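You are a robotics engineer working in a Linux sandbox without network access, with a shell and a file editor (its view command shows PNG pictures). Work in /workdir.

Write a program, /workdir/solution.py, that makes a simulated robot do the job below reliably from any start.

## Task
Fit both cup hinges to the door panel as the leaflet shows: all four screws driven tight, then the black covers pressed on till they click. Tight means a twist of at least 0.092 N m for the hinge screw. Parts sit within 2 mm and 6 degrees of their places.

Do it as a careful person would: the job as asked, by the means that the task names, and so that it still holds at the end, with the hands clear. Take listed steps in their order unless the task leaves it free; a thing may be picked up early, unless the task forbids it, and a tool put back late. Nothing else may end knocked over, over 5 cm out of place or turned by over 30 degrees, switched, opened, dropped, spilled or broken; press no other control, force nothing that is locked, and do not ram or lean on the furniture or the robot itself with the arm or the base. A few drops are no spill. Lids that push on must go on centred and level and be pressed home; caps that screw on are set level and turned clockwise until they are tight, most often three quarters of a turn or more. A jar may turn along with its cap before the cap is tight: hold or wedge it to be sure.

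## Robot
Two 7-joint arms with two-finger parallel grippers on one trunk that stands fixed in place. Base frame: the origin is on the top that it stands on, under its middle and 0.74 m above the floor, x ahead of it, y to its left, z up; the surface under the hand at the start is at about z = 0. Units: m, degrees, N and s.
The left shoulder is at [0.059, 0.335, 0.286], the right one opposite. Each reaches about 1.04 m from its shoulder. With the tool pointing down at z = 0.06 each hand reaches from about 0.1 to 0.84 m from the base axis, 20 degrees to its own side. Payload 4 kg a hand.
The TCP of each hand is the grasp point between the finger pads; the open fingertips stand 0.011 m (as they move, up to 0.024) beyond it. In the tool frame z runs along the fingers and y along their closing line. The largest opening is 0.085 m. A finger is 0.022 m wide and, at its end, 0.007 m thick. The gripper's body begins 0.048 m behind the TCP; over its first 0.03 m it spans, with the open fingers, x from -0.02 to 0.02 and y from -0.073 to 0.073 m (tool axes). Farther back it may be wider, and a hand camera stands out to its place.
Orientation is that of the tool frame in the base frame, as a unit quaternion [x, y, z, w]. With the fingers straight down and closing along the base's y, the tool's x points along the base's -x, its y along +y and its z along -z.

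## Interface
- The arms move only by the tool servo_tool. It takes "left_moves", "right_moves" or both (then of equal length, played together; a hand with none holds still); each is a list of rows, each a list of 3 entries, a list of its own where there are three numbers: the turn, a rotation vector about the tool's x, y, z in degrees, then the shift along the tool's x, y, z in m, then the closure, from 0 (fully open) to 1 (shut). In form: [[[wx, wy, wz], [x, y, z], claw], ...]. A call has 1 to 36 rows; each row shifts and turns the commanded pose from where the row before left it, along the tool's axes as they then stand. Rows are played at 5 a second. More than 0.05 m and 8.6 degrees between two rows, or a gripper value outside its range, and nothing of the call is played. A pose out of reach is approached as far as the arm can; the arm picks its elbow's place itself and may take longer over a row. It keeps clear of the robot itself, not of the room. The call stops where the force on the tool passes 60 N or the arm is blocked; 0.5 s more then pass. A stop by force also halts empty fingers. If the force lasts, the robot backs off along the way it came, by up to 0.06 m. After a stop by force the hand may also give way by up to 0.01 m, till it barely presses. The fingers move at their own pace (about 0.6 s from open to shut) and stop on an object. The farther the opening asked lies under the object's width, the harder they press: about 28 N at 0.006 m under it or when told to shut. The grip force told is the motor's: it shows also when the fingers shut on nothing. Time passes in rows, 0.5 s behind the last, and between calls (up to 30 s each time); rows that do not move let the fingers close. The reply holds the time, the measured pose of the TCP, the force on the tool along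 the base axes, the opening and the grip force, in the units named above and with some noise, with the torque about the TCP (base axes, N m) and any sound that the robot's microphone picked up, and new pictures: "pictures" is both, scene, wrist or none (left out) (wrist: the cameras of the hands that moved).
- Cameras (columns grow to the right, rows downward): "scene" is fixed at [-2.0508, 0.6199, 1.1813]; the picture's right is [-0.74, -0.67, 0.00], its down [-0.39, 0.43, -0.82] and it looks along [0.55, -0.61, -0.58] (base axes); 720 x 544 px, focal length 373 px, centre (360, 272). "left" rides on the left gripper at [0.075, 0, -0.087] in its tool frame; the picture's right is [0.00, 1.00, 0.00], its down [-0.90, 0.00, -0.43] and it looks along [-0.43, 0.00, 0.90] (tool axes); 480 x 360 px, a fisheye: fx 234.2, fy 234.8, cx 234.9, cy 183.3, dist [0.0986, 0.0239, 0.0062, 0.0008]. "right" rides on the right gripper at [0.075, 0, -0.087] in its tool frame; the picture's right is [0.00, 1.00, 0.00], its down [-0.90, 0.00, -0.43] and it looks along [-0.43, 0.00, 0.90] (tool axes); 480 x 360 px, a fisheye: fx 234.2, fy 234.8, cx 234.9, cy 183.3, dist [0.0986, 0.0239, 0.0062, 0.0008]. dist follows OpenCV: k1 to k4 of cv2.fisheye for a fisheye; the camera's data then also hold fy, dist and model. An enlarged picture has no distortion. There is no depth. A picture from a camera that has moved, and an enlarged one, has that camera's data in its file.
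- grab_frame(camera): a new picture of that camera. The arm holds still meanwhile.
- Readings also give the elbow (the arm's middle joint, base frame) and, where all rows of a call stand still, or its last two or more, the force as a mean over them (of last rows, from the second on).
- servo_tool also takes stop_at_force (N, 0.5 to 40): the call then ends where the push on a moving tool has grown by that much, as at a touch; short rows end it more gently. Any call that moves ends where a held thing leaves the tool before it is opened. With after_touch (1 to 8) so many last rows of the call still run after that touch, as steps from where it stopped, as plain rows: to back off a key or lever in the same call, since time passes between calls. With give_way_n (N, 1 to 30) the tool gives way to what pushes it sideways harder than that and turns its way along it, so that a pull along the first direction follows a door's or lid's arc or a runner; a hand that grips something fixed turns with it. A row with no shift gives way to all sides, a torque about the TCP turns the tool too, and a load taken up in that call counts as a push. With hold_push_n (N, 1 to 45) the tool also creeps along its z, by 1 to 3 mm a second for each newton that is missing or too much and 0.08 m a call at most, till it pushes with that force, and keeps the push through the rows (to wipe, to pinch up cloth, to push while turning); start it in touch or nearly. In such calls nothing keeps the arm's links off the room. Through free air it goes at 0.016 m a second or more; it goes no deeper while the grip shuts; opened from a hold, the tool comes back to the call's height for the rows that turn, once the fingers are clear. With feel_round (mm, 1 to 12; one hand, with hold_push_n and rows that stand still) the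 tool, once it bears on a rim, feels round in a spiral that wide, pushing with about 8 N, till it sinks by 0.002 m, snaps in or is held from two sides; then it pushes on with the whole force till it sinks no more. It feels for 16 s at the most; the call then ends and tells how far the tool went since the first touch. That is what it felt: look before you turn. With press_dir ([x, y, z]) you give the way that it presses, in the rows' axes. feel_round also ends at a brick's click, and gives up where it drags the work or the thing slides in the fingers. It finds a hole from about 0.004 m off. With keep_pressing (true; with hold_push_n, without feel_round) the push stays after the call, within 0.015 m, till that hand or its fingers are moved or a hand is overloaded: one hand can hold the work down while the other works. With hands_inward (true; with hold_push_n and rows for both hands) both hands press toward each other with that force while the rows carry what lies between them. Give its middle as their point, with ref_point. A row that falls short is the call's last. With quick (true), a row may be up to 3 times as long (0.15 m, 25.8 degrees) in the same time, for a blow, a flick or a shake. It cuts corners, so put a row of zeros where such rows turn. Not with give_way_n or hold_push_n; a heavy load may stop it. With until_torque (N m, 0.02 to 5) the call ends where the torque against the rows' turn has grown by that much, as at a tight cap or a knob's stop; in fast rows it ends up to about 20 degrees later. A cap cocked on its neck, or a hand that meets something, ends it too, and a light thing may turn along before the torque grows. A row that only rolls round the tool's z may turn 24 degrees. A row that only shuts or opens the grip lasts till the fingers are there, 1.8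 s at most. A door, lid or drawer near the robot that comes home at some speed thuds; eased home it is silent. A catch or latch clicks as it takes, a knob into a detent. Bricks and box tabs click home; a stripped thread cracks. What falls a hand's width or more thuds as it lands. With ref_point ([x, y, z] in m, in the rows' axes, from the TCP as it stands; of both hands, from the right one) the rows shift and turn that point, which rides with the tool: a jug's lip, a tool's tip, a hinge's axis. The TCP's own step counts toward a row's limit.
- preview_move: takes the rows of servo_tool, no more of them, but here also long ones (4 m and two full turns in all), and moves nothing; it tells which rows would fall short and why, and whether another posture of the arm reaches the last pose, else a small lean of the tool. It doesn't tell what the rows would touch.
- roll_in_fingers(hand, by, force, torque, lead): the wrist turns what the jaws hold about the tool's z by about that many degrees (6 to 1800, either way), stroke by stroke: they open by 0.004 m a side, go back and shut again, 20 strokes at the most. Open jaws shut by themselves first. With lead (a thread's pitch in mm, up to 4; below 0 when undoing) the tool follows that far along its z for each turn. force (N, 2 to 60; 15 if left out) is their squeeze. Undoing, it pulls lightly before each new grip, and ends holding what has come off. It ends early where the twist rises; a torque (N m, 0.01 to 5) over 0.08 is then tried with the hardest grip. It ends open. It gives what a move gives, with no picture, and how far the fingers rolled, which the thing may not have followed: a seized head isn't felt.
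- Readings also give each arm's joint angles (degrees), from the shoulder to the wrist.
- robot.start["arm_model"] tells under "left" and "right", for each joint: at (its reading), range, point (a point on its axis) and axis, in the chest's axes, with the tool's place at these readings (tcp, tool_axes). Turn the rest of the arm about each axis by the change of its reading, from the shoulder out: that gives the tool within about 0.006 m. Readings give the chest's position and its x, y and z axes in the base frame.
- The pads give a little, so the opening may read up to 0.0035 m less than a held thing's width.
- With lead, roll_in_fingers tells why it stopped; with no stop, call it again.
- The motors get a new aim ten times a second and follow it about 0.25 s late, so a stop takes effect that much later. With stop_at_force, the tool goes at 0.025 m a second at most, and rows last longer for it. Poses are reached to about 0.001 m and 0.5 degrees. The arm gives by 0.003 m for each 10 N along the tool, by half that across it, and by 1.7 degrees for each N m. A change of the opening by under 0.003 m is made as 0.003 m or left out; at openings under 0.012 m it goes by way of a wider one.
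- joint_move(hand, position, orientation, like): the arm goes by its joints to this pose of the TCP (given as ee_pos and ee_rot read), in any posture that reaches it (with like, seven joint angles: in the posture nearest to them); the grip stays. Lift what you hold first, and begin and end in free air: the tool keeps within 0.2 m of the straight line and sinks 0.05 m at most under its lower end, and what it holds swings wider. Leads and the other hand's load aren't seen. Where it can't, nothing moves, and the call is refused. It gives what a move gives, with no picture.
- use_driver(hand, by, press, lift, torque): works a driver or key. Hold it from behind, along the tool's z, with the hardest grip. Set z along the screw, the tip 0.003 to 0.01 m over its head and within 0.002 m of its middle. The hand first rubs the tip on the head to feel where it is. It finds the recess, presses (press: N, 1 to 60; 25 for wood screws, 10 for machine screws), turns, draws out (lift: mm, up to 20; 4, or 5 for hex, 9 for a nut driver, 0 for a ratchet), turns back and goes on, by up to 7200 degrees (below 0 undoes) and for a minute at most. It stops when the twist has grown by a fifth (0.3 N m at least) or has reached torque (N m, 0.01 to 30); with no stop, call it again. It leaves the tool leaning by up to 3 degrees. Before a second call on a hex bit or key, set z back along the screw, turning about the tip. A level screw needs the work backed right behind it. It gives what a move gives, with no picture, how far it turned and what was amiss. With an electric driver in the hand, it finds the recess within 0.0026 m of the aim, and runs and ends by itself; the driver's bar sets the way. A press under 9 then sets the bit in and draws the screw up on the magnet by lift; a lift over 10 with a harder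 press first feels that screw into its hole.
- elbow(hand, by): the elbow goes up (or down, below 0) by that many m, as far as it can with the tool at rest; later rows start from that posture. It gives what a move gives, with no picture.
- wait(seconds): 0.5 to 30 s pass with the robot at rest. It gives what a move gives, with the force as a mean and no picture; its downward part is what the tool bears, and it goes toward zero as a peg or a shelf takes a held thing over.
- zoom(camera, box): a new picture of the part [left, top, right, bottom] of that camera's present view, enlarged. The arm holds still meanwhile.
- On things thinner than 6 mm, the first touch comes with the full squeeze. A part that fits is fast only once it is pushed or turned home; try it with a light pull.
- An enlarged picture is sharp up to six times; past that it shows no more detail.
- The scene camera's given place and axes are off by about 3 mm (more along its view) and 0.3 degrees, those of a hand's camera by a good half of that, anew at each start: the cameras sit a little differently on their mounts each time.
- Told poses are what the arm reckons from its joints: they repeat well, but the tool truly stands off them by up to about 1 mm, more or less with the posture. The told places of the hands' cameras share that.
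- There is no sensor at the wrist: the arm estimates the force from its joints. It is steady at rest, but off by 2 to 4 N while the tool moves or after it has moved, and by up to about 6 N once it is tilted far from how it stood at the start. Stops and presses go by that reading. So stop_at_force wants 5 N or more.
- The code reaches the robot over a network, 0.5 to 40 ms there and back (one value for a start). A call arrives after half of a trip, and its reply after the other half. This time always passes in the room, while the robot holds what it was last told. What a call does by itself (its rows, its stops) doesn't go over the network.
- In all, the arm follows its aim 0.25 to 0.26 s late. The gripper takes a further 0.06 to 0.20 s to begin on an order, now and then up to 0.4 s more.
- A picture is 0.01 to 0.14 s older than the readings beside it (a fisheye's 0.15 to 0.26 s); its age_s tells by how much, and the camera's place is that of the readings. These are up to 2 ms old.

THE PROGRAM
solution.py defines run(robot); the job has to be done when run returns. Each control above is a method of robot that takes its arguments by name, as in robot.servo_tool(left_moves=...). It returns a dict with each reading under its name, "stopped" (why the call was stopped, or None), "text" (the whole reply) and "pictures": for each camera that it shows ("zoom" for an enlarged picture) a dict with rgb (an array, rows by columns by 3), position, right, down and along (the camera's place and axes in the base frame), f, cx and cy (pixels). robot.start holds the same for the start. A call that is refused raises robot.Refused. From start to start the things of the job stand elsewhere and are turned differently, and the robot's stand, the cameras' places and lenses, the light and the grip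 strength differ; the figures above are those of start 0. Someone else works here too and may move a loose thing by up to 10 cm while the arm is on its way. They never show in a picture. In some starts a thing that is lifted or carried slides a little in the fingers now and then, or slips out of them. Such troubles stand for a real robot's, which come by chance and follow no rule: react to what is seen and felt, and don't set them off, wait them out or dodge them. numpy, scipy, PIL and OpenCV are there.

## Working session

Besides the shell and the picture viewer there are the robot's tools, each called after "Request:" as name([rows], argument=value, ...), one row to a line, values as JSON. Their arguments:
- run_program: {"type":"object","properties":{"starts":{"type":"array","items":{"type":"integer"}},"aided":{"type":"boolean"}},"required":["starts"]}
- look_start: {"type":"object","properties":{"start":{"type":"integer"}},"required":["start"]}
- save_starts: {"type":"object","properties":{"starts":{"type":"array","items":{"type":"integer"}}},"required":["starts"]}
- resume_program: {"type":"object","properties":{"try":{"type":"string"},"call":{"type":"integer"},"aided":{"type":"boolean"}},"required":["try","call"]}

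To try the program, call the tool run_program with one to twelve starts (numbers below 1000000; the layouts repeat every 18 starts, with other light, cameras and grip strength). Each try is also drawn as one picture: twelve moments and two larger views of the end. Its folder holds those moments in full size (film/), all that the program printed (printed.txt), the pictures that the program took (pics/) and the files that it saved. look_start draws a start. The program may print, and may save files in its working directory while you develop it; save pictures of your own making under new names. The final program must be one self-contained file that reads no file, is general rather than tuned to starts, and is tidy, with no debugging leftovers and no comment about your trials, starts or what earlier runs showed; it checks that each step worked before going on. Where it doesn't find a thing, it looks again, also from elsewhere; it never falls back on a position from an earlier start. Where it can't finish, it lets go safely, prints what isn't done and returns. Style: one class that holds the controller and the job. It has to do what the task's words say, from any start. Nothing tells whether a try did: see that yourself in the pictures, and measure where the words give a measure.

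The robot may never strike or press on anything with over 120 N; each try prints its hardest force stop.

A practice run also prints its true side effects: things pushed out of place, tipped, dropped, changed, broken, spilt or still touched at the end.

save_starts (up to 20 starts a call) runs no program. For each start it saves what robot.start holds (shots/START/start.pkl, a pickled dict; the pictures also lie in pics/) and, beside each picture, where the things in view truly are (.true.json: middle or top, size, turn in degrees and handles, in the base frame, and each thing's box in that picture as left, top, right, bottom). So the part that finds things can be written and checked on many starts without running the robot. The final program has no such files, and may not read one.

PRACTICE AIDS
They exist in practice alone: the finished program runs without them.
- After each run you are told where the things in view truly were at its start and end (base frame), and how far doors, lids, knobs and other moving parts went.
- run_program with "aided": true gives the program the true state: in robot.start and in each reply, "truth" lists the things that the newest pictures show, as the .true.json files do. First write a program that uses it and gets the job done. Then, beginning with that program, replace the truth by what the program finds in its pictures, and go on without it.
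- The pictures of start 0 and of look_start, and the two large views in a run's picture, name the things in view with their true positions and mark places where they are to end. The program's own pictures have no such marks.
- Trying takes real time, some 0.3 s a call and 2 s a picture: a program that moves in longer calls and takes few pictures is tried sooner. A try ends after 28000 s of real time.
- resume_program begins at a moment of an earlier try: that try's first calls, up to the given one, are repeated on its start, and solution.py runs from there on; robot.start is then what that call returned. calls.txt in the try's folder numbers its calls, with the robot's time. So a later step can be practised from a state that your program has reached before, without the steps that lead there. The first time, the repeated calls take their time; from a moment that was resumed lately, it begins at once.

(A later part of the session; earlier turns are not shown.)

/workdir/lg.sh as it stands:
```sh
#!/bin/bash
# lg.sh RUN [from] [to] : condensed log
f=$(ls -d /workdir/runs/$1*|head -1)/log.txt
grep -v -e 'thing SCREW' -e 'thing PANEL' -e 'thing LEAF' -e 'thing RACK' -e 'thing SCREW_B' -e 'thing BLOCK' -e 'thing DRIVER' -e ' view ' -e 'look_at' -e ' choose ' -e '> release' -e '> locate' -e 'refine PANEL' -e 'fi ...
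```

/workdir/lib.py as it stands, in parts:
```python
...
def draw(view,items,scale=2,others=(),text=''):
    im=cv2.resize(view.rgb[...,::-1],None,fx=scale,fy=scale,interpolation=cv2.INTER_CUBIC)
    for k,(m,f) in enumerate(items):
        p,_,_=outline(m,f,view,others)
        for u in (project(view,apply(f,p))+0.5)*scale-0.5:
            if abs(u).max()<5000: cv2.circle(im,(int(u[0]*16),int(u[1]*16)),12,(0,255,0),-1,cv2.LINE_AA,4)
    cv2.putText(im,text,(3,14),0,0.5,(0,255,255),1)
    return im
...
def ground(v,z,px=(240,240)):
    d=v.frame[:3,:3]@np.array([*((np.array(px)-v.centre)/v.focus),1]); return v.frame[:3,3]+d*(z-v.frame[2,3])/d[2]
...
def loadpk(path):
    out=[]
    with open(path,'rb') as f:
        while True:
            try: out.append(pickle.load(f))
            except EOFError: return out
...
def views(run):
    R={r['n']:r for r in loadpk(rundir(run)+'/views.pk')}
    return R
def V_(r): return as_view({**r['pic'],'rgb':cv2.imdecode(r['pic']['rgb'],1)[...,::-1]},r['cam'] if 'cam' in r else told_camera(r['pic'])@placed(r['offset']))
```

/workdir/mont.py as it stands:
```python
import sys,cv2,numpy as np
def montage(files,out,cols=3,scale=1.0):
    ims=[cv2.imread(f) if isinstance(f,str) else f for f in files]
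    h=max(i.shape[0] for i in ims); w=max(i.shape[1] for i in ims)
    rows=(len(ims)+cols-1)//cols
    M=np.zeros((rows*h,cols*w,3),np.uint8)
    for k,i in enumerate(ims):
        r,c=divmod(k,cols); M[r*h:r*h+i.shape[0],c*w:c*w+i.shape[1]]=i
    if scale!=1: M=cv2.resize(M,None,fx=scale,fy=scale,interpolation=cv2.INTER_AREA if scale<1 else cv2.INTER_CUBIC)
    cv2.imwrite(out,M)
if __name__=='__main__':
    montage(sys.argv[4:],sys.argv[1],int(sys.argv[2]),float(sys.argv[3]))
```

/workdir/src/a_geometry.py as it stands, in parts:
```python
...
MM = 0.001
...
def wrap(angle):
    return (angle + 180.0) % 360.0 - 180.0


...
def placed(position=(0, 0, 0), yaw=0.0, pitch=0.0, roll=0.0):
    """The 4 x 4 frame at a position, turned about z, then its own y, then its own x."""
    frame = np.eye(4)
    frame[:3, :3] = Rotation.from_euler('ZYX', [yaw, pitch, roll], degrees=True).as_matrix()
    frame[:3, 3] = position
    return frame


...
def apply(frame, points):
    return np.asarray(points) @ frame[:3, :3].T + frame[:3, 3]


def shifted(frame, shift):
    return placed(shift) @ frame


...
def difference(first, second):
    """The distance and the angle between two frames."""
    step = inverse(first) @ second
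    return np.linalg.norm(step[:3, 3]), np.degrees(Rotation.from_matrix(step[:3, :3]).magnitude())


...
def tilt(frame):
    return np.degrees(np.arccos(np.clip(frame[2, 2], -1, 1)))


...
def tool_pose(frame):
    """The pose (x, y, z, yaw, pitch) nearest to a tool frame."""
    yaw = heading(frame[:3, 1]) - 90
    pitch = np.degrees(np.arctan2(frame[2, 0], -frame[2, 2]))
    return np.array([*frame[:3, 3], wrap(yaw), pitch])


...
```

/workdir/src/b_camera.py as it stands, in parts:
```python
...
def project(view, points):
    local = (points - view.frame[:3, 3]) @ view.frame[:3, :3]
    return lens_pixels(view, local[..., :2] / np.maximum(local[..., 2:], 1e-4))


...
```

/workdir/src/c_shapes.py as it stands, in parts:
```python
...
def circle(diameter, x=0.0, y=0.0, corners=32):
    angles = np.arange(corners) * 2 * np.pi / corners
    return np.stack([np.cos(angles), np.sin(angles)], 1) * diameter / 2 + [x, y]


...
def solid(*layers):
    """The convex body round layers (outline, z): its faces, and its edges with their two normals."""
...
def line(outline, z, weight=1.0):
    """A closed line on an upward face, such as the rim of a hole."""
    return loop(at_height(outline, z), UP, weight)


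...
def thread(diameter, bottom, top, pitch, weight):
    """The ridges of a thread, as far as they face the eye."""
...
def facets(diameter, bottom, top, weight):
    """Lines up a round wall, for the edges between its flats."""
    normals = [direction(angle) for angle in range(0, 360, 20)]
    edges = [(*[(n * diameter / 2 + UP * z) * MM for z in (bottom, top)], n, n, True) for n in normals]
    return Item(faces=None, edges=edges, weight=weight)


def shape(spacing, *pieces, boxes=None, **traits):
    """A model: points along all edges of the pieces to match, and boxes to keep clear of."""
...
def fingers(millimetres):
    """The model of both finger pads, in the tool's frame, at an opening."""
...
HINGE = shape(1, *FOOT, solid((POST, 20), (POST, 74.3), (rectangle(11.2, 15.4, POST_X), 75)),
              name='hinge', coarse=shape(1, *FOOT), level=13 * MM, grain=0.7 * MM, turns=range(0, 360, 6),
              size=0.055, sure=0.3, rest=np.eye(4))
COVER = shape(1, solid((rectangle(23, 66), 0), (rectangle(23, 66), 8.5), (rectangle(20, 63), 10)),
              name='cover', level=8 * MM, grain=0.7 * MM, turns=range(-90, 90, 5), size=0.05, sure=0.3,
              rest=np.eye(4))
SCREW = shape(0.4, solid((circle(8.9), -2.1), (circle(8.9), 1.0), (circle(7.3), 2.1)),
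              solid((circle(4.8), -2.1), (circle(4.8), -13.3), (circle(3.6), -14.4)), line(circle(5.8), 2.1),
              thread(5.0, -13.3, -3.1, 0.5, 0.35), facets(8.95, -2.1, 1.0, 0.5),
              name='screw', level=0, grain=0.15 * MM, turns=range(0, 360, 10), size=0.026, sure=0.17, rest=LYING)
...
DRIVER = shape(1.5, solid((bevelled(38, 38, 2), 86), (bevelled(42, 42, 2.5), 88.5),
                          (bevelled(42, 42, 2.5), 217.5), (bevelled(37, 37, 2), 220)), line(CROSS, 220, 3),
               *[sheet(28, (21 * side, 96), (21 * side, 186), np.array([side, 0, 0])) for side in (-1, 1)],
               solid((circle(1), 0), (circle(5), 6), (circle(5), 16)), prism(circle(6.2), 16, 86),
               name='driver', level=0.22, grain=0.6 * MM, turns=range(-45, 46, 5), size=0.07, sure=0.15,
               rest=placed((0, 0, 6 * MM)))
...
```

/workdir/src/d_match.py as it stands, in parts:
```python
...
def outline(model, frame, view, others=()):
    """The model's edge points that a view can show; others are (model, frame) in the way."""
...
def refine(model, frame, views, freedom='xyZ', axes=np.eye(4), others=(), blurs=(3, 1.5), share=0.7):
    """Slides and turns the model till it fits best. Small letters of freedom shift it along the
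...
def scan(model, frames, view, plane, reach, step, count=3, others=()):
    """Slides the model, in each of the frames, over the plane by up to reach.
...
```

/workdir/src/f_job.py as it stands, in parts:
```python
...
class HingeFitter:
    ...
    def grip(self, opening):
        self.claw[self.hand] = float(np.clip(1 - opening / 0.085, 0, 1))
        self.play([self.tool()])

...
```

```bash
cd /workdir && W=200 ./lg.sh 020_start36 720 925 | grep -v -e 'servo_tool' -e '>>' -e joined | cut -c1-200| head -36; grep ' view ' runs/020_start36/log.txt | awk '$1>720 && $1<1000' | python -c "
import sys,re
last=None
for l in sys.stdin:
    s=' '.join(re.findall(r\"\('(?:screwdriver|screw|panel)', [^)]*\)\",l)).replace(\"'\",'').replace(', ',' ').replace('screwdriver','D').replace('screw','s').replace('panel','P')
    if s!=last: print(l[:26],s)
    last=s" | cut -c1-220 | awk 'NR%2==1' | head -12
```

```text
 728.4 c447 hover None (372.2 10.1 235.6|-0 -0) F [2.2, -0.6, -3.0] load (374.8 10.1 39.7|179.7 0.2 0.2)
 752.4 c448 * use_driver stop: the twist has grown heard: click turned 0.0 (374.8 9.2 220.3|1 0) F [1.6, -0.3, -8.5] T [-0.17, 0.2, 0.11] open 0.0423
 752.4 c448 text time: 752.4 left_ee_pos: [0.3748, 0.0092, 0.2203] left_ee_rot: [-0.011, 1.0, 0.004, -0.004] left_for {'stopped': 'the twist has grown', 'time': 752.4, 'heard': 'click', 'turned': 0.0}
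 761.4 c454 > drive_screw l the left screw of the right hinge
 766.6 c458 at l (391.2 54.4 248.5|-0 0) J [22, 22, -25, 93, 10, 68, 132]
 766.6 c459 fit refine DRIVER (392.6 55.2 51.0|179.5 -0.2 -0.0) 0.37 from (392.6 53.6 50.6|179.5 -0.2 0.4)
 766.6 c459 fit refine DRIVER (392.6 55.2 51.0|179.5 -0.2 -0.0) 0.37 from (392.6 53.6 51.1|179.5 -0.2 0.4)
 766.6 c459 fit refine DRIVER (392.6 55.2 51.0|179.5 -0.2 -0.0) 0.36 from (392.6 53.6 50.1|179.5 -0.2 0.4)
 766.6 c459 hold (-2.1 0.9 197.5|-0.0 -0.1 180.0) open 0.042
 772.0 c465 hover None (373.2 54.0 237.4|-0 0) F [2.4, 2.0, -4.5] load (374.6 54.8 39.9|179.5 -0.2 -0.0)
 793.1 c466 * use_driver stop: the twist has grown heard: click turned 0.0 (374.3 55.7 222.5|1 0) F [3.0, -0.2, -6.9] T [-0.03, 0.32, -0.03] open 0.042
 793.1 c466 text time: 793.1 left_ee_pos: [0.3743, 0.0557, 0.2225] left_ee_rot: [-0.009, 1.0, -0.004, -0.003] left_fo {'stopped': 'the twist has grown', 'time': 793.1, 'heard': 'click', 'turned': 0.0}
 802.3 c472 > drive_screw l the right screw of the left hinge
 807.1 c475 at l (390.7 186.7 251.0|30 0) J [8, 12, -18, 105, 4, 64, 123]
 807.1 c476 fit refine DRIVER (391.6 188.6 53.8|-150.5 -0.0 -0.1) 0.33 from (391.8 188.4 53.5|-150.5 -0.0 -0.0)
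 807.1 c476 fit refine DRIVER (391.6 188.7 53.8|-150.5 -0.0 -0.1) 0.33 from (391.8 188.4 54.0|-150.5 -0.0 -0.0)
 807.1 c476 fit refine DRIVER (391.2 188.5 53.6|-150.5 -0.2 -0.1) 0.34 from (391.8 188.4 53.0|-150.5 -0.0 -0.0)
 807.1 c476 hold (-1.7 1.2 197.4|-0.0 0.1 179.9) open 0.042
 818.2 c487 hover None (372.6 178.4 237.4|31 -0) F [1.8, 1.0, -5.8] load (374.9 179.5 40.0|-148.8 0.2 0.3)
 842.7 c488 * use_driver stop: the twist has grown heard: click turned 0.0 (371.7 180.9 222.4|33 -0) F [3.2, 0.6, -6.8] T [-0.24, 0.34, 0.08] open 0.042
 842.7 c488 text time: 842.7 left_ee_pos: [0.3717, 0.1809, 0.2224] left_ee_rot: [-0.281, 0.96, -0.007, 0.003] left_fo {'stopped': 'the twist has grown', 'time': 842.7, 'heard': 'click', 'turned': 0.0}
 852.2 c494 !! TROUBLE in drive_screw : the screw was not driven home
 852.2 c494 > regroup l
 853.8 c495 > drive_screw l the right screw of the left hinge
 857.6 c498 at l (388.6 186.8 250.4|31 -0) J [8, 12, -19, 105, 4, 64, 121]
 857.6 c499 fit refine DRIVER (389.9 189.3 53.0|-148.9 0.1 -0.2) 0.33 from (389.7 189.2 53.0|-148.9 0.1 -0.2)
 857.6 c499 fit refine DRIVER (391.9 189.7 53.5|-148.9 0.8 0.1) 0.33 from (389.7 189.2 53.5|-148.9 0.1 -0.2)
 857.6 c499 fit refine DRIVER (389.6 188.8 52.9|-148.9 -0.0 -0.1) 0.34 from (389.7 189.2 52.5|-148.9 0.1 -0.2)
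 857.6 c499 hold (-1.4 1.0 197.5|-0.0 0.2 180.0) open 0.042
 860.8 c503 hover None (374.3 177.0 237.6|31 -0) F [3.2, 0.6, -3.6] load (375.3 179.0 40.1|-148.9 -0.0 -0.1)
 922.0 c504 * use_driver stop: the twist has grown heard: click, click turned 0.0 (374.2 178.4 222.5|33 -0) F [2.9, 2.0, -7.3] T [-0.47, 0.33, 0.12] open 0.042
 922.0 c504 text time: 922.0 left_ee_pos: [0.3742, 0.1784, 0.2225] left_ee_rot: [-0.282, 0.96, 0.0, 0.0] left_force: {'stopped': 'the twist has grown', 'time': 922.0, 'heard': 'click, click', 'turned'
 766.6 c459     view 89 [( (P 306 117 9 -90.0 0) (s 374 9 15 160.0 0) (s 374 54 26 133.0 0) (s 374 224 26 175.0 0) (D 393 54 200 180.0 0)
 857.6 c499     view 95 [( (P 306 117 9 -90.0 0) (s 374 54 15 96.0 0) (s 375 224 26 175.0 0) (s 375 179 15 165.0 0) (D 390 188 202 -149.0 0)
 993.6 c540     view 101 [ (P 307 116 9 -90.0 0) (s 374 53 15 96.0 0) (s 375 223 26 175.0 0) (s 375 178 15 164.0 0) (D 384 194 202 -119.0 0)
```

```bash
cd /workdir && f=runs/020_start42/log.txt; grep -B7 'fell short' $f | grep -v -e ' view ' -e 'thing ' | cut -c1-230 | sed -n '1,16p'; echo; f=runs/020_start36/log.txt; grep -B5 'fell short' $f | grep -v -e ' view ' -e 'thing '| cut -c1-230 | head -7; grep -n -m1 -A3 'c2[12][0-9]' runs/020_start36/calls.txt | cut -c1-300; sed -n '217,218p' runs/020_start36/calls.txt | cut -c1-300; echo; W=170 ./lg.sh 020_start40 150 260 | grep -v -e servo_tool -e '>>' -e 'refine HINGE' | head -34
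```

```text
 442.7 c234  > regroup r
 444.8 c235  > stand_screw r the left screw of the right hinge
 444.8 c235  >> fetch r screw
 444.8 c235     choose 10 finite 10 -> ('left', np.float64(6.96), ['(355.9 -133.2 53.8|-143 54)', '(413.8 -24.1 72.1|4 -25)']) 0.5s
 444.8 c235  >>> take r 
 444.8 c235  >>>> park r
 453.2 c237     at r (261.9 -628.8 349.9|125 0) J [-31, 6, 29, 92, -3, 82, 5]
 464.1 c241  !! TROUBLE in travel : the arm fell short of its goal
 464.1 c241  > regroup l
 465.6 c242  > stand_screw l the left screw of the right hinge
 465.6 c242  >> fetch l screw
 465.6 c242     choose 11 finite 11 -> ('left', np.float64(5.4), ['(355.9 -133.2 53.8|-143 54)', '(409.2 35.8 72.1|4 -25)']) 0.4s
 465.6 c242  >>> take l 
 470.4 c246  !! TROUBLE in travel : the arm fell short of its goal
 470.4 c246  > regroup l
 471.9 c247  > stand_screw l the left screw of the right hinge

 344.2 c212     fit match SCREW (112.9 -238.6 4.4|-145.6 79.0 -0.0) 0.24 from (120.5 -233.6 4.4|0.0 79.0 0.0)
 344.2 c212     choose 0 finite 0 -> None 0.0s
 344.2 c212     choose 619 finite 619 -> ('left', np.float64(3.54), ['(118.7 -234.7 55.3|-146 -0)', '(299.5 31.2 73.3|-120 -0)']) 0.3s
 344.2 c212  >>> take l 
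 358.9 c217  !! TROUBLE in travel : the arm fell short of its goal
--
 360.4 c218  > stand_screw l the left screw of the right hinge
217 358.9 s servo_tool
218 360.4 s servo_tool

 158.1 c91 at l (199.3 -141.0 114.7|-21 -0) J [43, 49, -54, 92, 44, 62, 92]
 158.1 c92 fit match HINGE (203.6 -133.7 0.0|-111.0 0.0 0.0) 0.56 from (202.9 -132.2 0.0|-111.1 0.0 0.0)
 162.6 c94 lower False (199.6 -143.1 71.6|-21 -0) F [2.8, -0.2, 0.7] load None
 167.4 c97 hold (0.1 10.0 70.4|-90.0 0.0 -180.0) open 0.0137
 176.9 c101 at l (471.4 266.1 104.9|92 0) J [19, 30, 14, 110, -11, 42, 90]
 176.9 c102 hold (2.7 10.3 74.0|-90.0 -0.4 178.2) open 0.0137
 176.9 c104 fit refine joined (341.6 176.9 0.0|1.9 0.0 0.0) 0.68 from (341.5 176.6 0.0|1.9 0.0 0.0)
 176.9 c104 fit refine joined (341.5 176.8 0.0|2.0 0.0 0.0) 0.62 from (341.6 176.9 0.0|1.9 0.0 0.0)
 191.2 c116 hover None (422.4 266.1 91.5|92 -1) F [4.8, -1.1, 13.0] load (412.4 264.8 17.5|1.6 0.3 -0.5)
 193.1 c117 lower True (423.0 266.7 91.3|92 -1) F [2.3, 1.3, 4.1] load (412.6 265.4 17.3|1.6 0.6 -0.5)
 198.7 c122 hover None (426.1 264.9 94.8|92 -2) F [2.0, 0.1, -0.5] load (416.5 264.3 20.7|2.2 -0.1 0.1)
 201.8 c123 lower True (426.2 265.6 86.4|92 -2) F [2.2, 1.4, 1.4] load (416.5 265.1 12.3|2.2 -0.0 0.2)
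 215.2 c135 hover None (426.6 265.8 95.0|92 -2) F [1.1, -0.4, -0.1] load (416.7 265.2 20.9|1.7 0.2 0.0)
 218.4 c136 lower True (426.5 266.3 86.3|92 -2) F [1.3, 0.3, 2.0] load (416.5 265.8 12.3|1.7 0.2 0.1)
 220.6 c138 hover None (425.2 266.1 94.4|92 -2) F [3.8, 0.3, -1.0] load (415.3 265.4 20.3|2.3 0.2 0.0)
 223.6 c139 lower True (425.5 266.1 86.2|92 -2) F [1.4, -0.4, 2.0] load (415.5 265.5 12.2|2.2 0.2 0.1)
 231.5 c146 hover None (424.9 265.2 94.3|92 -2) F [2.3, -0.1, -0.3] load (415.3 264.4 20.2|1.9 -0.1 -0.1)
 234.6 c147 lower True (424.5 265.0 86.5|92 -2) F [1.6, 0.1, 2.0] load (414.9 264.2 12.4|1.9 -0.1 -0.1)
 239.1 c151 hover None (425.2 264.7 94.4|92 -2) F [2.2, -0.1, 0.1] load (415.6 263.9 20.3|1.9 -0.1 -0.1)
 242.2 c152 lower True (425.2 264.6 86.5|92 -2) F [1.0, 1.3, 0.5] load (415.4 263.8 12.4|2.0 0.1 -0.1)
 254.6 c163 hover None (425.9 264.4 94.7|92 -2) F [1.9, 0.1, -2.2] load (416.3 263.6 20.6|1.9 -0.1 -0.1)
 257.5 c164 lower True (426.2 264.4 86.7|92 -2) F [2.3, 0.4, 1.6] load (416.6 263.6 12.6|1.9 -0.1 -0.1)
 258.6 c165 !! TROUBLE in fit_hinge : the hinge did not go into its cup
 258.6 c165 > regroup l
```

```bash
cd /workdir && cat > tr.py <<'E'
# tr.py RUN name [a b]: changes of the truth for things whose name contains `name`
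from lib import *
R=views(sys.argv[1]); last=None; a,b=(int(x) for x in (sys.argv[3:5] or (0,9999)))
for n,r in R.items():
    s=sorted((*[round(c*1000) for c in t['centre']],round(t['yaw']),t['tilt']) for t in r['truth'] if sys.argv[2] in t['name'] and 'yaw' in t)
    if s and s!=last and a<=n<=b: print(n,'c%d'%r['call'],r['ctx'][-1],*s)
    last=s or last
E
python tr.py 020_start37 laminated; python tr.py 020_start40 laminated; cat > t12.py <<'E'
from lib import *
NAME=dict(HINGE='cup hinge',SCREW='hinge screw',COVER='hinge cover',DRIVER='electric cross screwdriver')
MID=dict(HINGE=(-.25,0,37.5),SCREW=(0,0,-6.15),COVER=(0,0,5),DRIVER=(0,0,153))
for run in sorted(glob.glob('runs/020*')):
    R=views(run[5:]); F=loadpk(run+'/fits.pk'); lastk=None
    for n,r in R.items():
        if r['ctx'][-1]!='locate_load': continue
        m=r['load']; f0=r['tool']@r['hold']; fs=[f for f in F if f['n']==n]; f1=max(fs,key=lambda f:f['score'])
        T=[t for t in r['truth'] if t['name']==NAME[m]]
        if not T: continue
        c=lambda f:apply(f,np.array(MID[m])*MM); t=min(T,key=lambda t:np.linalg.norm(t['centre']-c(f0)))
        L=placed(yaw=tool_pose(r['tool'])[3])[:3,:3]
        if m!='DRIVER' or lastk!='DRIVER': print(run[-2:],n,m[:3],'before',((c(f0)-t['centre'])@L*1000).round(1),'after',((c(f1['frame'])-t['centre'])@L*1000).round(1),'tilt',t['tilt'],round(tilt(f1['frame'])),'s %.2f'%f1['score'])
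        lastk=m
E
python t12.py
```

```text
1 c8 calibrate (401, 49, 9, -91, 0)
45 c146 stand_screw (402, 48, 9, -91, 0)
80 c426 search (417, 58, 9, -92, 0)
1 c6 calibrate (341, 177, 9, -88, 0)
38 c169 locate_load (306, 167, 9, -81, 0)
52 c228 stand_screw (307, 167, 9, -81, 0)
58 c319 locate_load (339, 149, 9, -79, 0)
36 29 HIN before [ 0.1 -0.2 -0.5] after [-0.1  0.1  0.3] tilt 1 1 s 0.59
36 35 HIN before [-0.4  0.5  0.4] after [-0.2  0.5 -0.2] tilt 0 1 s 0.53
36 57 SCR before [0.9 0.5 0.4] after [0.9 0.8 0.1] tilt 1 2 s 0.24
36 65 SCR before [ 1.  -0.5 -1.5] after [ 1.  -0.5 -1.1] tilt 2 1 s 0.22
36 73 SCR before [ 0.8  0.4 -0.1] after [ 0.8  0.2 -0.7] tilt 2 1 s 0.29
36 81 SCR before [0.3 0.5 0.3] after [ 0.3  0.7 -0.1] tilt 2 2 s 0.32
36 86 DRI before [-0.6  0.6  0.4] after [-0.5  0.9  3.8] tilt 0 0 s 0.31
37 29 HIN before [-0.7  0.2  0.5] after [-1.3  0.3 -0.6] tilt 0 1 s 0.58
37 35 HIN before [-0.2 -1.5 -0.2] after [ 0.6 -1.5 -1.8] tilt 1 1 s 0.50
37 42 SCR before [0.8 0.3 0.7] after [0.8 0.3 0.3] tilt 1 0 s 0.31
37 59 SCR before [0.3 0.6 0.3] after [ 0.3  0.8 -0.6] tilt 3 0 s 0.20
37 77 SCR before [-0.2 -0.2  0. ] after [-0.2 -0.2  0.1] tilt 1 0 s 0.23
37 93 SCR before [-0.2 -0.3 -0.8] after [-0.2 -0.6 -0.5] tilt 1 1 s 0.26
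37 97 SCR before [0.9 0.2 0.3] after [0.9 0.4 0.3] tilt 1 0 s 0.25
37 101 SCR before [-0.2 -0.3 -0.5] after [-0.2 -0.5 -0.4] tilt 1 1 s 0.29
39 29 HIN before [ 0.7 -0.7  2.8] after [-0.2 -0.5  2.5] tilt 1 0 s 0.58
39 32 HIN before [-0.5  0.   3. ] after [0.  0.  0.8] tilt 1 1 s 0.58
40 29 HIN before [-0.1  0.4 -0.2] after [ 0.4  0.4 -1.3] tilt 0 0 s 0.52
40 35 HIN before [ 0.5 -0.2 24. ] after [-0.9 -0.2 20.4] tilt 0 2 s 0.24
40 38 HIN before [-0.8 -0.6 11.9] after [ 1.  -0.6 -0.4] tilt 1 1 s 0.49
40 42 HIN before [ 0.3 -0.6  0.2] after [ 0.1 -0.6  0.6] tilt 1 0 s 0.49
40 49 SCR before [ 0.2 -0.5  1.3] after [ 0.2 -0.3  0.2] tilt 5 1 s 0.16
40 55 SCR before [-0.1 -0.5  0.6] after [-0.1 -0.5  0.5] tilt 0 0 s 0.36
40 58 SCR before [-2.6  0.2  1.3] after [-2.6  0.8  3.3] tilt 24 2 s 0.13
42 29 HIN before [-0.9 -0.6  3.6] after [ 0.  -0.7  0.3] tilt 2 2 s 0.60
42 35 HIN before [ 0.1 -0.5 -0.6] after [ 0.5 -0.4 -0.2] tilt 0 1 s 0.59
42 59 SCR before [-0.1 -0.1 -0.4] after [-0.1  0.3 -0.2] tilt 3 4 s 0.29
44 29 HIN before [ 1.1 -1.1 -0.2] after [ 1.6 -1.  -1.2] tilt 0 1 s 0.48
44 35 HIN before [-2.3  0.7  0.2] after [-2.3  0.7  2. ] tilt 0 2 s 0.47
44 50 SCR before [ 0.4  0.2 -0.6] after [ 0.4  0.1 -0.7] tilt 0 0 s 0.26
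44 75 SCR before [ 0.9 -1.1  0.9] after [ 0.9 -1.2  0.3] tilt 2 0 s 0.32
44 82 SCR before [-0.5 -0.1  0.6] after [-0.5 -0.2 -0.3] tilt 0 0 s 0.27
44 98 SCR before [ 0.8 -0.1  0.3] after [ 0.8 -0.5 -1.1] tilt 2 3 s 0.34
44 103 DRI before [-1.3 -0.4 -0.4] after [ -0.5  -0.2 -14.3] tilt 1 1 s 0.21
44 118 COV before [-0.4 -0.4 -1. ] after [-0.7 -0.4  0.4] tilt 0 1 s 0.72
44 123 COV before [ 0.1 -0.2 -0.6] after [-0.3 -0.2  0.5] tilt 1 1 s 0.73
```

```bash
cd /workdir && cat > t13.py <<'E'
from lib import *
ims=[]; good=[]
for run in sorted(glob.glob('runs/020*')):
    R=views(run[5:]); F=loadpk(run+'/fits.pk')
    for f in F:
        if f['model']!='SCREW' or f['ctx'][-1]!='locate': continue
        r=R[f['n']]; T=[t for t in r['truth'] if t['name']=='hinge screw']
        c=apply(f['frame'],(0,0,-.00615)); g=apply(f['guess'],(0,0,-.00615))
        e=min([np.linalg.norm(t['centre']-c) for t in T],default=1); eg=min([np.linalg.norm(t['centre']-g) for t in T],default=1)
        turn=difference(f['frame'],f['guess'])[1]; take='take' in f['ctx']
        if e<.0016 and f['score']>.17 and not(take and turn>15): good.append(round(float(f['score']),2)); continue
        ims.append(draw(V_(r),[(SCREW,f['frame'])] if 0 else [],.45,text=f"{run[-2:]}/{f['n']} {f['score']:.2f} e{e*1000:.0f} g{eg*1000:.0f}"+(f" t{turn:.0f}" if take else '')))
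        p=(project(V_(r),apply(f['frame'],np.array([[0,0,0],[0,0,-.0144]])))*.45).astype(int); cv2.arrowedLine(ims[-1],tuple(p[0].tolist()),tuple(p[1].tolist()),(0,255,0),1)
print(sorted(good),len(ims)); ims=[cv2.resize(i,(216,216)) for i in ims][:28]
while len(ims)%7: ims.append(ims[0]*0)
cv2.imwrite('pics/m1.png',np.vstack([np.hstack(ims[k:k+7]) for k in range(0,len(ims),7)]))
E
python t13.py
```

```text
[0.18, 0.18, 0.18, 0.18, 0.18, 0.18, 0.18, 0.19, 0.19, 0.19, 0.19, 0.19, 0.19, 0.19, 0.2, 0.2, 0.2, 0.2, 0.2, 0.2, 0.2, 0.2, 0.21, 0.21, 0.21, 0.21, 0.21, 0.21, 0.22, 0.22, 0.22, 0.22, 0.22, 0.22, 0.22, 0.22, 0.22, 0.22, 0.22, 0.23, 0.23, 0.24, 0.24, 0.24, 0.24, 0.25, 0.25, 0.25, 0.25, 0.26, 0.26, 0.26, 0.28, 0.29, 0.29, 0.29] 26
```

View /workdir/pics/m1.png

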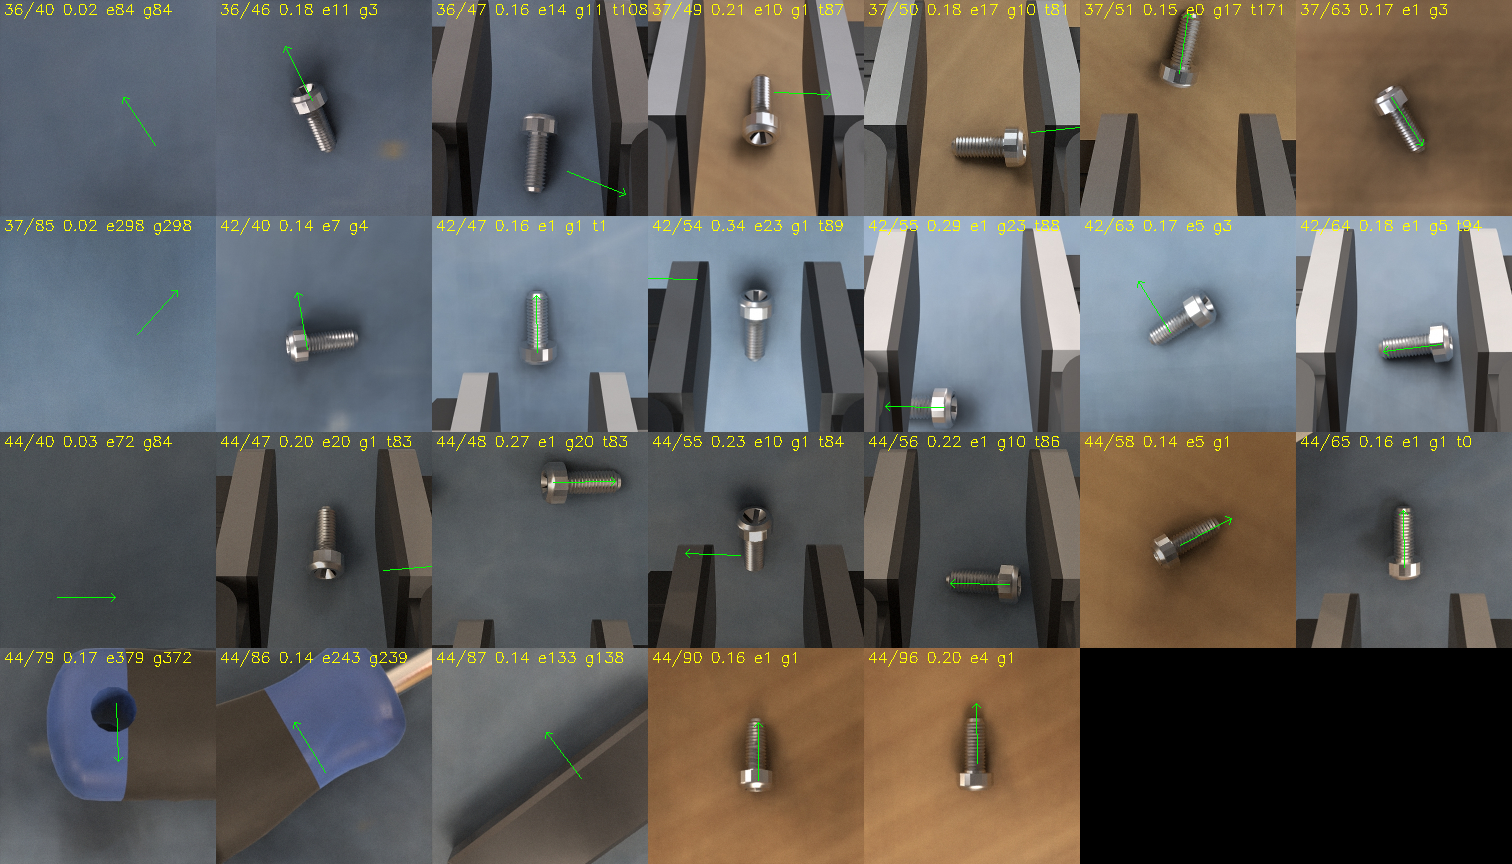

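```bash
cd /workdir
cat > t14.py <<'E'
from lib import *
def busy(view,blur=1.2,pool=3):
    soft=cv2.GaussianBlur(np.log(view.rgb.astype(np.float32)+25),(0,0),blur)
    g=np.sqrt((cv2.Sobel(soft,-1,1,0)**2+cv2.Sobel(soft,-1,0,1)**2).sum(2))
    g=np.clip(g/(4*np.median(g)+.12)-.5,0,1)
    return cv2.morphologyEx(g,cv2.MORPH_CLOSE,cv2.getStructuringElement(2,(4*pool+1,)*2))
def silhouette(parts,view,shift=0):
    m=np.zeros(view.rgb.shape[:2],np.float32)
    for model,frame in parts:
        for c in model.hulls: cv2.fillConvexPoly(m,cv2.convexHull(np.rint((project(view,apply(frame,c))+shift)*8).astype(np.int32)),1,cv2.LINE_8,3)
    return m
def hulls(model):
    return [model.points[(model.points@f[:,:3].T+f[:,3]).max(1)<1e-5] for f in model.bodies]
SCREW.hulls=hulls(SCREW)
def find(frame,view,reach,others):
    b=busy(view); 
    for m,_ in others: m.hulls=hulls(m)
    hid=cv2.dilate(silhouette(others,view),np.ones((13,13)))
    pivot=apply(frame,SCREW.middle); c=project(view,pivot); px=view.focus[0]/np.linalg.norm(pivot-view.frame[:3,3])*MM
    b=np.where(hid>0,.15,b).astype(np.float32); H=int(13*px); bp=cv2.copyMakeBorder(b,H,H,H,H,0,value=.15); out=[]
    for yaw in range(0,360,6):
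        f=placed(pivot,yaw)@placed(-pivot)@frame
        m=silhouette([(SCREW,f)],view,H-c)[:2*H+1,:2*H+1]; k=int(2.5*px)*2+1; ring=cv2.dilate(m,cv2.getStructuringElement(2,(k,k)))-m
        s=cv2.matchTemplate(bp,m/m.sum()-ring/ring.sum(),cv2.TM_CCORR); _,v,_,at=cv2.minMaxLoc(s)
        out.append((v,yaw,shifted(f,ground(view,pivot[2],at)-pivot)))
    out.sort(key=lambda o:-o[0]); other=max(o[0] for o in out if abs(wrap(o[1]-out[0][1]))>40)
    return out[0][2],out[0][0],other,b
if __name__=='__main__':
  ims=[]; L=[]
  for run in sorted(glob.glob('runs/020*')):
    R=views(run[5:]); F=loadpk(run+'/fits.pk')
    for f in F:
        if f['model']!='SCREW' or f['ctx'][-1]!='locate': continue
        r=R[f['n']]; v=V_(r); T=[t for t in r['truth'] if t['name']=='hinge screw']; oth=[(fingers(round(r['opening']/MM)),r['tool'])]
        t=time.time(); g,s,o,b=find(f['guess'],v,.015,oth); t=time.time()-t
        g2,s2=refine(SCREW,g,[v],others=oth,blurs=(1.5,))
        E=lambda x:min([(np.array(t['centre'])-apply(x,(0,0,-.00615)))[:2]*1000 for t in T],key=np.linalg.norm,default=np.array([99,99]))
        e,e2=np.linalg.norm(E(g)),np.linalg.norm(E(g2)); L.append((s,o,e,e2,s2,difference(g,g2)[1],difference(g,g2)[0]*1000))
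        if e>1.4 or s<.55 or s-o<.08:
            im=draw(v,[],.45,text=f"{run[-2:]}/{f['n']} {s:.2f} {o:.2f} e{e:.1f}"); p=(project(v,apply(g,np.array([[0,0,0],[0,0,-.0144]])))*.45).astype(int); cv2.arrowedLine(im,tuple(p[0].tolist()),tuple(p[1].tolist()),(0,255,0),1)
            ims+=[im,cv2.cvtColor((b*255).astype(np.uint8),8)]
  L=np.array(L); ok=L[:,2]<4; print(t,len(L),ok.sum(),'false',L[~ok,:3].round(2).tolist()); print(np.percentile(L[ok],(0,10,50,90,100),axis=0)); print('margin',np.sort(L[ok,0]-L[ok,1])[:8])
  ims=[cv2.resize(i,(190,190)) for i in ims][:32]
  while len(ims)%8: ims.append(ims[0]*0)
  cv2.imwrite('pics/m1.png',np.vstack([np.hstack(ims[k:k+8]) for k in range(0,len(ims),8)]))
E
python t14.py
```

```text
0.8911676406860352 82 73 false [[0.02, 0.02, 120.82], [0.61, 0.53, 4.49], [0.02, 0.02, 317.28], [0.41, 0.4, 6.32], [0.02, 0.02, 69.32], [0.56, 0.52, 5.64], [0.27, 0.26, 385.65], [0.25, 0.22, 237.01], [0.18, 0.16, 141.31]]
[[ 0.5116  0.4299  0.0171  0.0295  0.0325  0.0128  0.0434]
 [ 0.5731  0.5036  0.2136  0.3113  0.0888  0.2338  0.192 ]
 [ 0.6675  0.5608  0.6761  0.8091  0.1796  1.2046  0.3868]
 [ 0.7706  0.6025  1.3088  1.4703  0.2354  4.1489  0.669 ]
 [ 0.8141  0.6572  3.5285  2.6489  0.2881 10.3977  1.9056]]
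margin [0.0009 0.0058 0.0066 0.0136 0.0141 0.0189 0.0212 0.0252]
```

View /workdir/pics/m1.png

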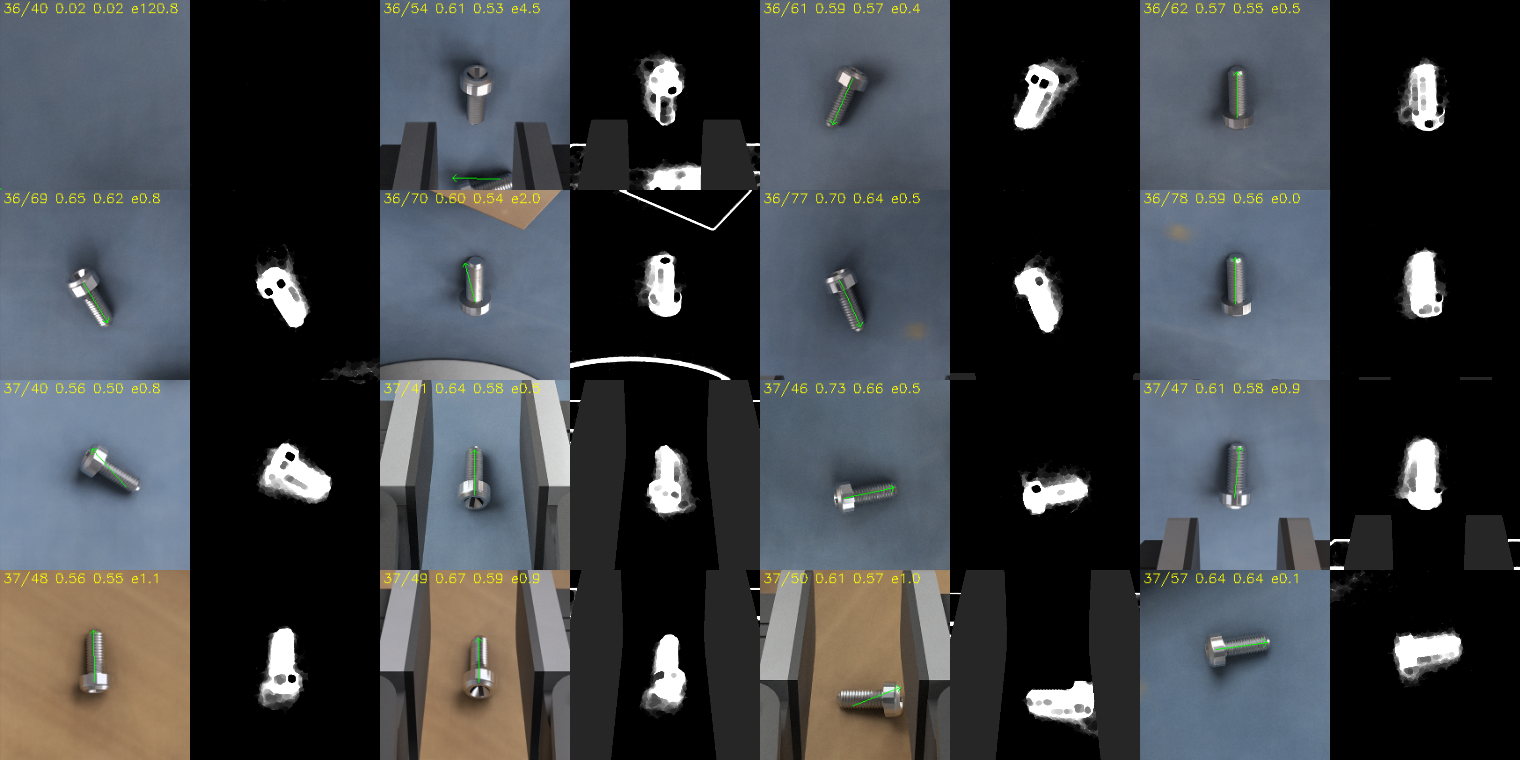

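```bash
cd /workdir && cat > t15.py <<'E'
import lib
from lib import *
import t14
def grads(rgb,blur,hp):
    L=np.log(rgb.astype(np.float32)+25); soft=cv2.GaussianBlur(L,(0,0),blur)
    if hp: soft=soft-cv2.GaussianBlur(L,(0,0),hp*blur)
    return cv2.Sobel(soft,-1,1,0),cv2.Sobel(soft,-1,0,1)
def mk(hp,fl):
  def edge_field(rgb, blur):
    across, along = grads(rgb,blur,hp)
    field = np.dstack([(across ** 2 - along ** 2).sum(2), (2 * across * along).sum(2)])
    strength = np.sqrt(np.hypot(field[..., 0], field[..., 1]))
    reach = 2 * int(np.ceil(1.5 * blur)) + 1
    crest = cv2.dilate(strength, np.ones((reach, reach), np.uint8))
    floor = 1.5 * np.median(strength) + fl / blur
    return field / (crest ** 2 + np.float32(floor ** 2))[..., None]
  return edge_field
def screw(tw=.35,fw=.5,L=14.4,D=4.8,hw=1):
    return shape(0.4, solid((circle(8.9), -2.1), (circle(8.9), 1.0), (circle(7.3), 2.1)),
              solid((circle(D), -2.1), (circle(D), 1.1-L), (circle(3.6), -L)), line(circle(5.8), 2.1),
              thread(D+.2, 1.1-L, -3.1, 0.5, tw), facets(8.95, -2.1, 1.0, fw),level=0, grain=0.15 * MM)
def data():
  D=[]
  for run in sorted(glob.glob('runs/020*')):
    R=views(run[5:]); F=loadpk(run+'/fits.pk')
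    for f in F:
        if f['model']!='SCREW' or f['ctx'][-1]!='locate': continue
        r=R[f['n']]; T=[np.array(t['centre']) for t in r['truth'] if t['name']=='hinge screw']; g=apply(f['guess'],SCREW.middle)
        t=min(T,key=lambda t:np.linalg.norm(t-g),default=None)
        if t is not None and np.linalg.norm(t-g)<.025: D.append((f"{run[-2:]}/{f['n']}",r,t,f['guess']))
  return D
def fits(m,r,t,guess):
    v=V_(r); oth=[(fingers(round(r['opening']/MM)),r['tool'])]; out=[]
    p=apply(guess,m.middle); guess=shifted(guess,(t-p)*[1,1,0]); p=apply(guess,m.middle)
    Fs=[placed(p,y)@placed(-p)@guess for y in range(0,360,10)]
    for g in scan(m,Fs,v,placed(p),.008,m.grain,6,oth):
        f,s=refine(m,g,[v],others=oth,blurs=(2.5,1.5)); s*=len(outline(m,f,v,oth)[0])/len(outline(m,f,v)[0]); out.append((s,f))
    out.sort(key=lambda o:-o[0]); s,f=out[0]
    o=max([q for q,g in out if difference(f,g)[0]>.002 or difference(f,g)[1]>20],default=0)
    return s,o,np.linalg.norm((apply(f,(0,0,-.00615))-t)[:2])*1000,f
if __name__=='__main__':
  D=data()
  for hp,fl,kw in eval(sys.argv[1]):
    lib.edge_field=mk(hp,fl); m=screw(**kw); A=np.array([fits(m,*d[1:])[:3] for d in D]); ok=A[:,2]<1.8
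    print(hp,fl,kw,'bad',[(d[0],round(a[2],1)) for d,a in zip(D,A) if a[2]>=1.8],'score',np.percentile(A[ok,0],(0,10,50)).round(2),'ratio',np.sort(A[ok,1]/A[ok,0])[::-1][[0,2,7,30]].round(2),'err',A[ok,2].mean().round(2),flush=True)
E
(python t15.py "[(0,.12,{}),(3,.12,{}),(3,.3,{}),(0,.4,{})]" > /tmp/a.txt &  python t15.py "[(3,.12,dict(tw=.15)),(2,.12,{}),(3,.3,dict(tw=.15,fw=.25)),(0,.4,dict(tw=.15))]" >/tmp/b.txt; wait); sed 's/np.float64//g' /tmp/a.txt /tmp/b.txt
```

```text
0 0.12 {} bad [('36/47', (3.1)), ('37/40', (5.7)), ('42/64', (2.8)), ('44/58', (4.6))] score [0.15 0.18 0.21] ratio [0.96 0.95 0.89 0.74] err 0.71
3 0.12 {} bad [('36/47', (7.8))] score [0.13 0.16 0.19] ratio [0.91 0.86 0.82 0.63] err 0.69
3 0.3 {} bad [('36/47', (7.7))] score [0.12 0.14 0.17] ratio [0.94 0.88 0.84 0.63] err 0.7
0 0.4 {} bad [('36/47', (5.2))] score [0.11 0.15 0.18] ratio [0.92 0.88 0.83 0.7 ] err 0.71
3 0.12 {'tw': 0.15} bad [('36/47', (7.8))] score [0.14 0.17 0.22] ratio [0.87 0.85 0.81 0.63] err 0.69
2 0.12 {} bad [('44/46', (2.1))] score [0.13 0.15 0.18] ratio [0.81 0.79 0.75 0.62] err 0.66
3 0.3 {'tw': 0.15, 'fw': 0.25} bad [('36/47', (4.7))] score [0.12 0.16 0.2 ] ratio [0.98 0.92 0.86 0.65] err 0.68
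0 0.4 {'tw': 0.15} bad [('36/47', (7.8)), ('42/40', (1.8))] score [0.15 0.19 0.23] ratio [0.88 0.85 0.77 0.63] err 0.7
```

```bash
cd /workdir && cat > t16.py <<'E'
import lib,t15
from lib import *
lib.edge_field=t15.mk(2,.12)
D=t15.data(); m0=t15.screw(tw=.15)
S=[(V_(d[1]),t15.fits(m0,*d[1:])[3],[(fingers(round(d[1]['opening']/MM)),d[1]['tool'])]) for d in D[::2]]
def model(hd,hb,hc,td,rd,sd,L,tl,tipd,tw=0,fw=0):
    P=[solid((circle(hd),hb),(circle(hd),hc),(circle(td),2.1)),solid((circle(sd),hb),(circle(sd),tl-L),(circle(tipd),-L)),line(circle(rd),2.1)]
    if tw: P+=[thread(sd+.1,tl-L,hb-1,.5,tw)]
    if fw: P+=[facets(hd+.05,hb,hc,fw)]
    return shape(.4,*P,level=0,grain=.15*MM)
p=dict(hd=8.9,hb=-2.1,hc=1.,td=7.3,rd=5.8,sd=4.8,L=14.4,tl=1.1,tipd=3.6)
def ev(p,re=False):
    m=model(**p); out=[]
    for k,(v,f,o) in enumerate(S):
        f2,s=refine(m,f,[v],blurs=(1.5,)); out.append(s)
        if re: S[k]=(v,f2,o)
    return np.mean(out)
best=ev(p,True); print(best)
for step in (.4,.2):
    for k in p:
        for sg in (1,-1):
            while True:
                q={**p,k:round(p[k]+sg*step,2)}; s=ev(q)
                if s>best+5e-4: best,p=s,q
                else: break
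    best=ev(p,True); print(best,p,flush=True)
m=model(**p); ims=[]
for v,f,o in S[::6][:6]:
    c=(project(v,apply(f,m.middle))*2.5).astype(int)
    for it in ([],[(m,f)]): ims.append(cv2.copyMakeBorder(draw(v,it,2.5),300,300,300,300,0)[c[1]+50:c[1]+550,c[0]+100:c[0]+500])
cv2.imwrite('pics/m1.png',cv2.resize(np.vstack([np.hstack(ims[k:k+6]) for k in (0,6)]),None,fx=.62,fy=.62,interpolation=cv2.INTER_AREA))
E
timeout 550 python t16.py
```

```text
0.22538259973533764
0.24049874909856628 {'hd': 8.9, 'hb': -2.1, 'hc': 1.0, 'td': 7.3, 'rd': 7.0, 'sd': 5.2, 'L': 14.4, 'tl': 1.1, 'tipd': 3.6}
0.2455923380126311 {'hd': 8.9, 'hb': -2.1, 'hc': 1.0, 'td': 7.3, 'rd': 7.2, 'sd': 5.0, 'L': 14.4, 'tl': 1.3, 'tipd': 3.6}
```

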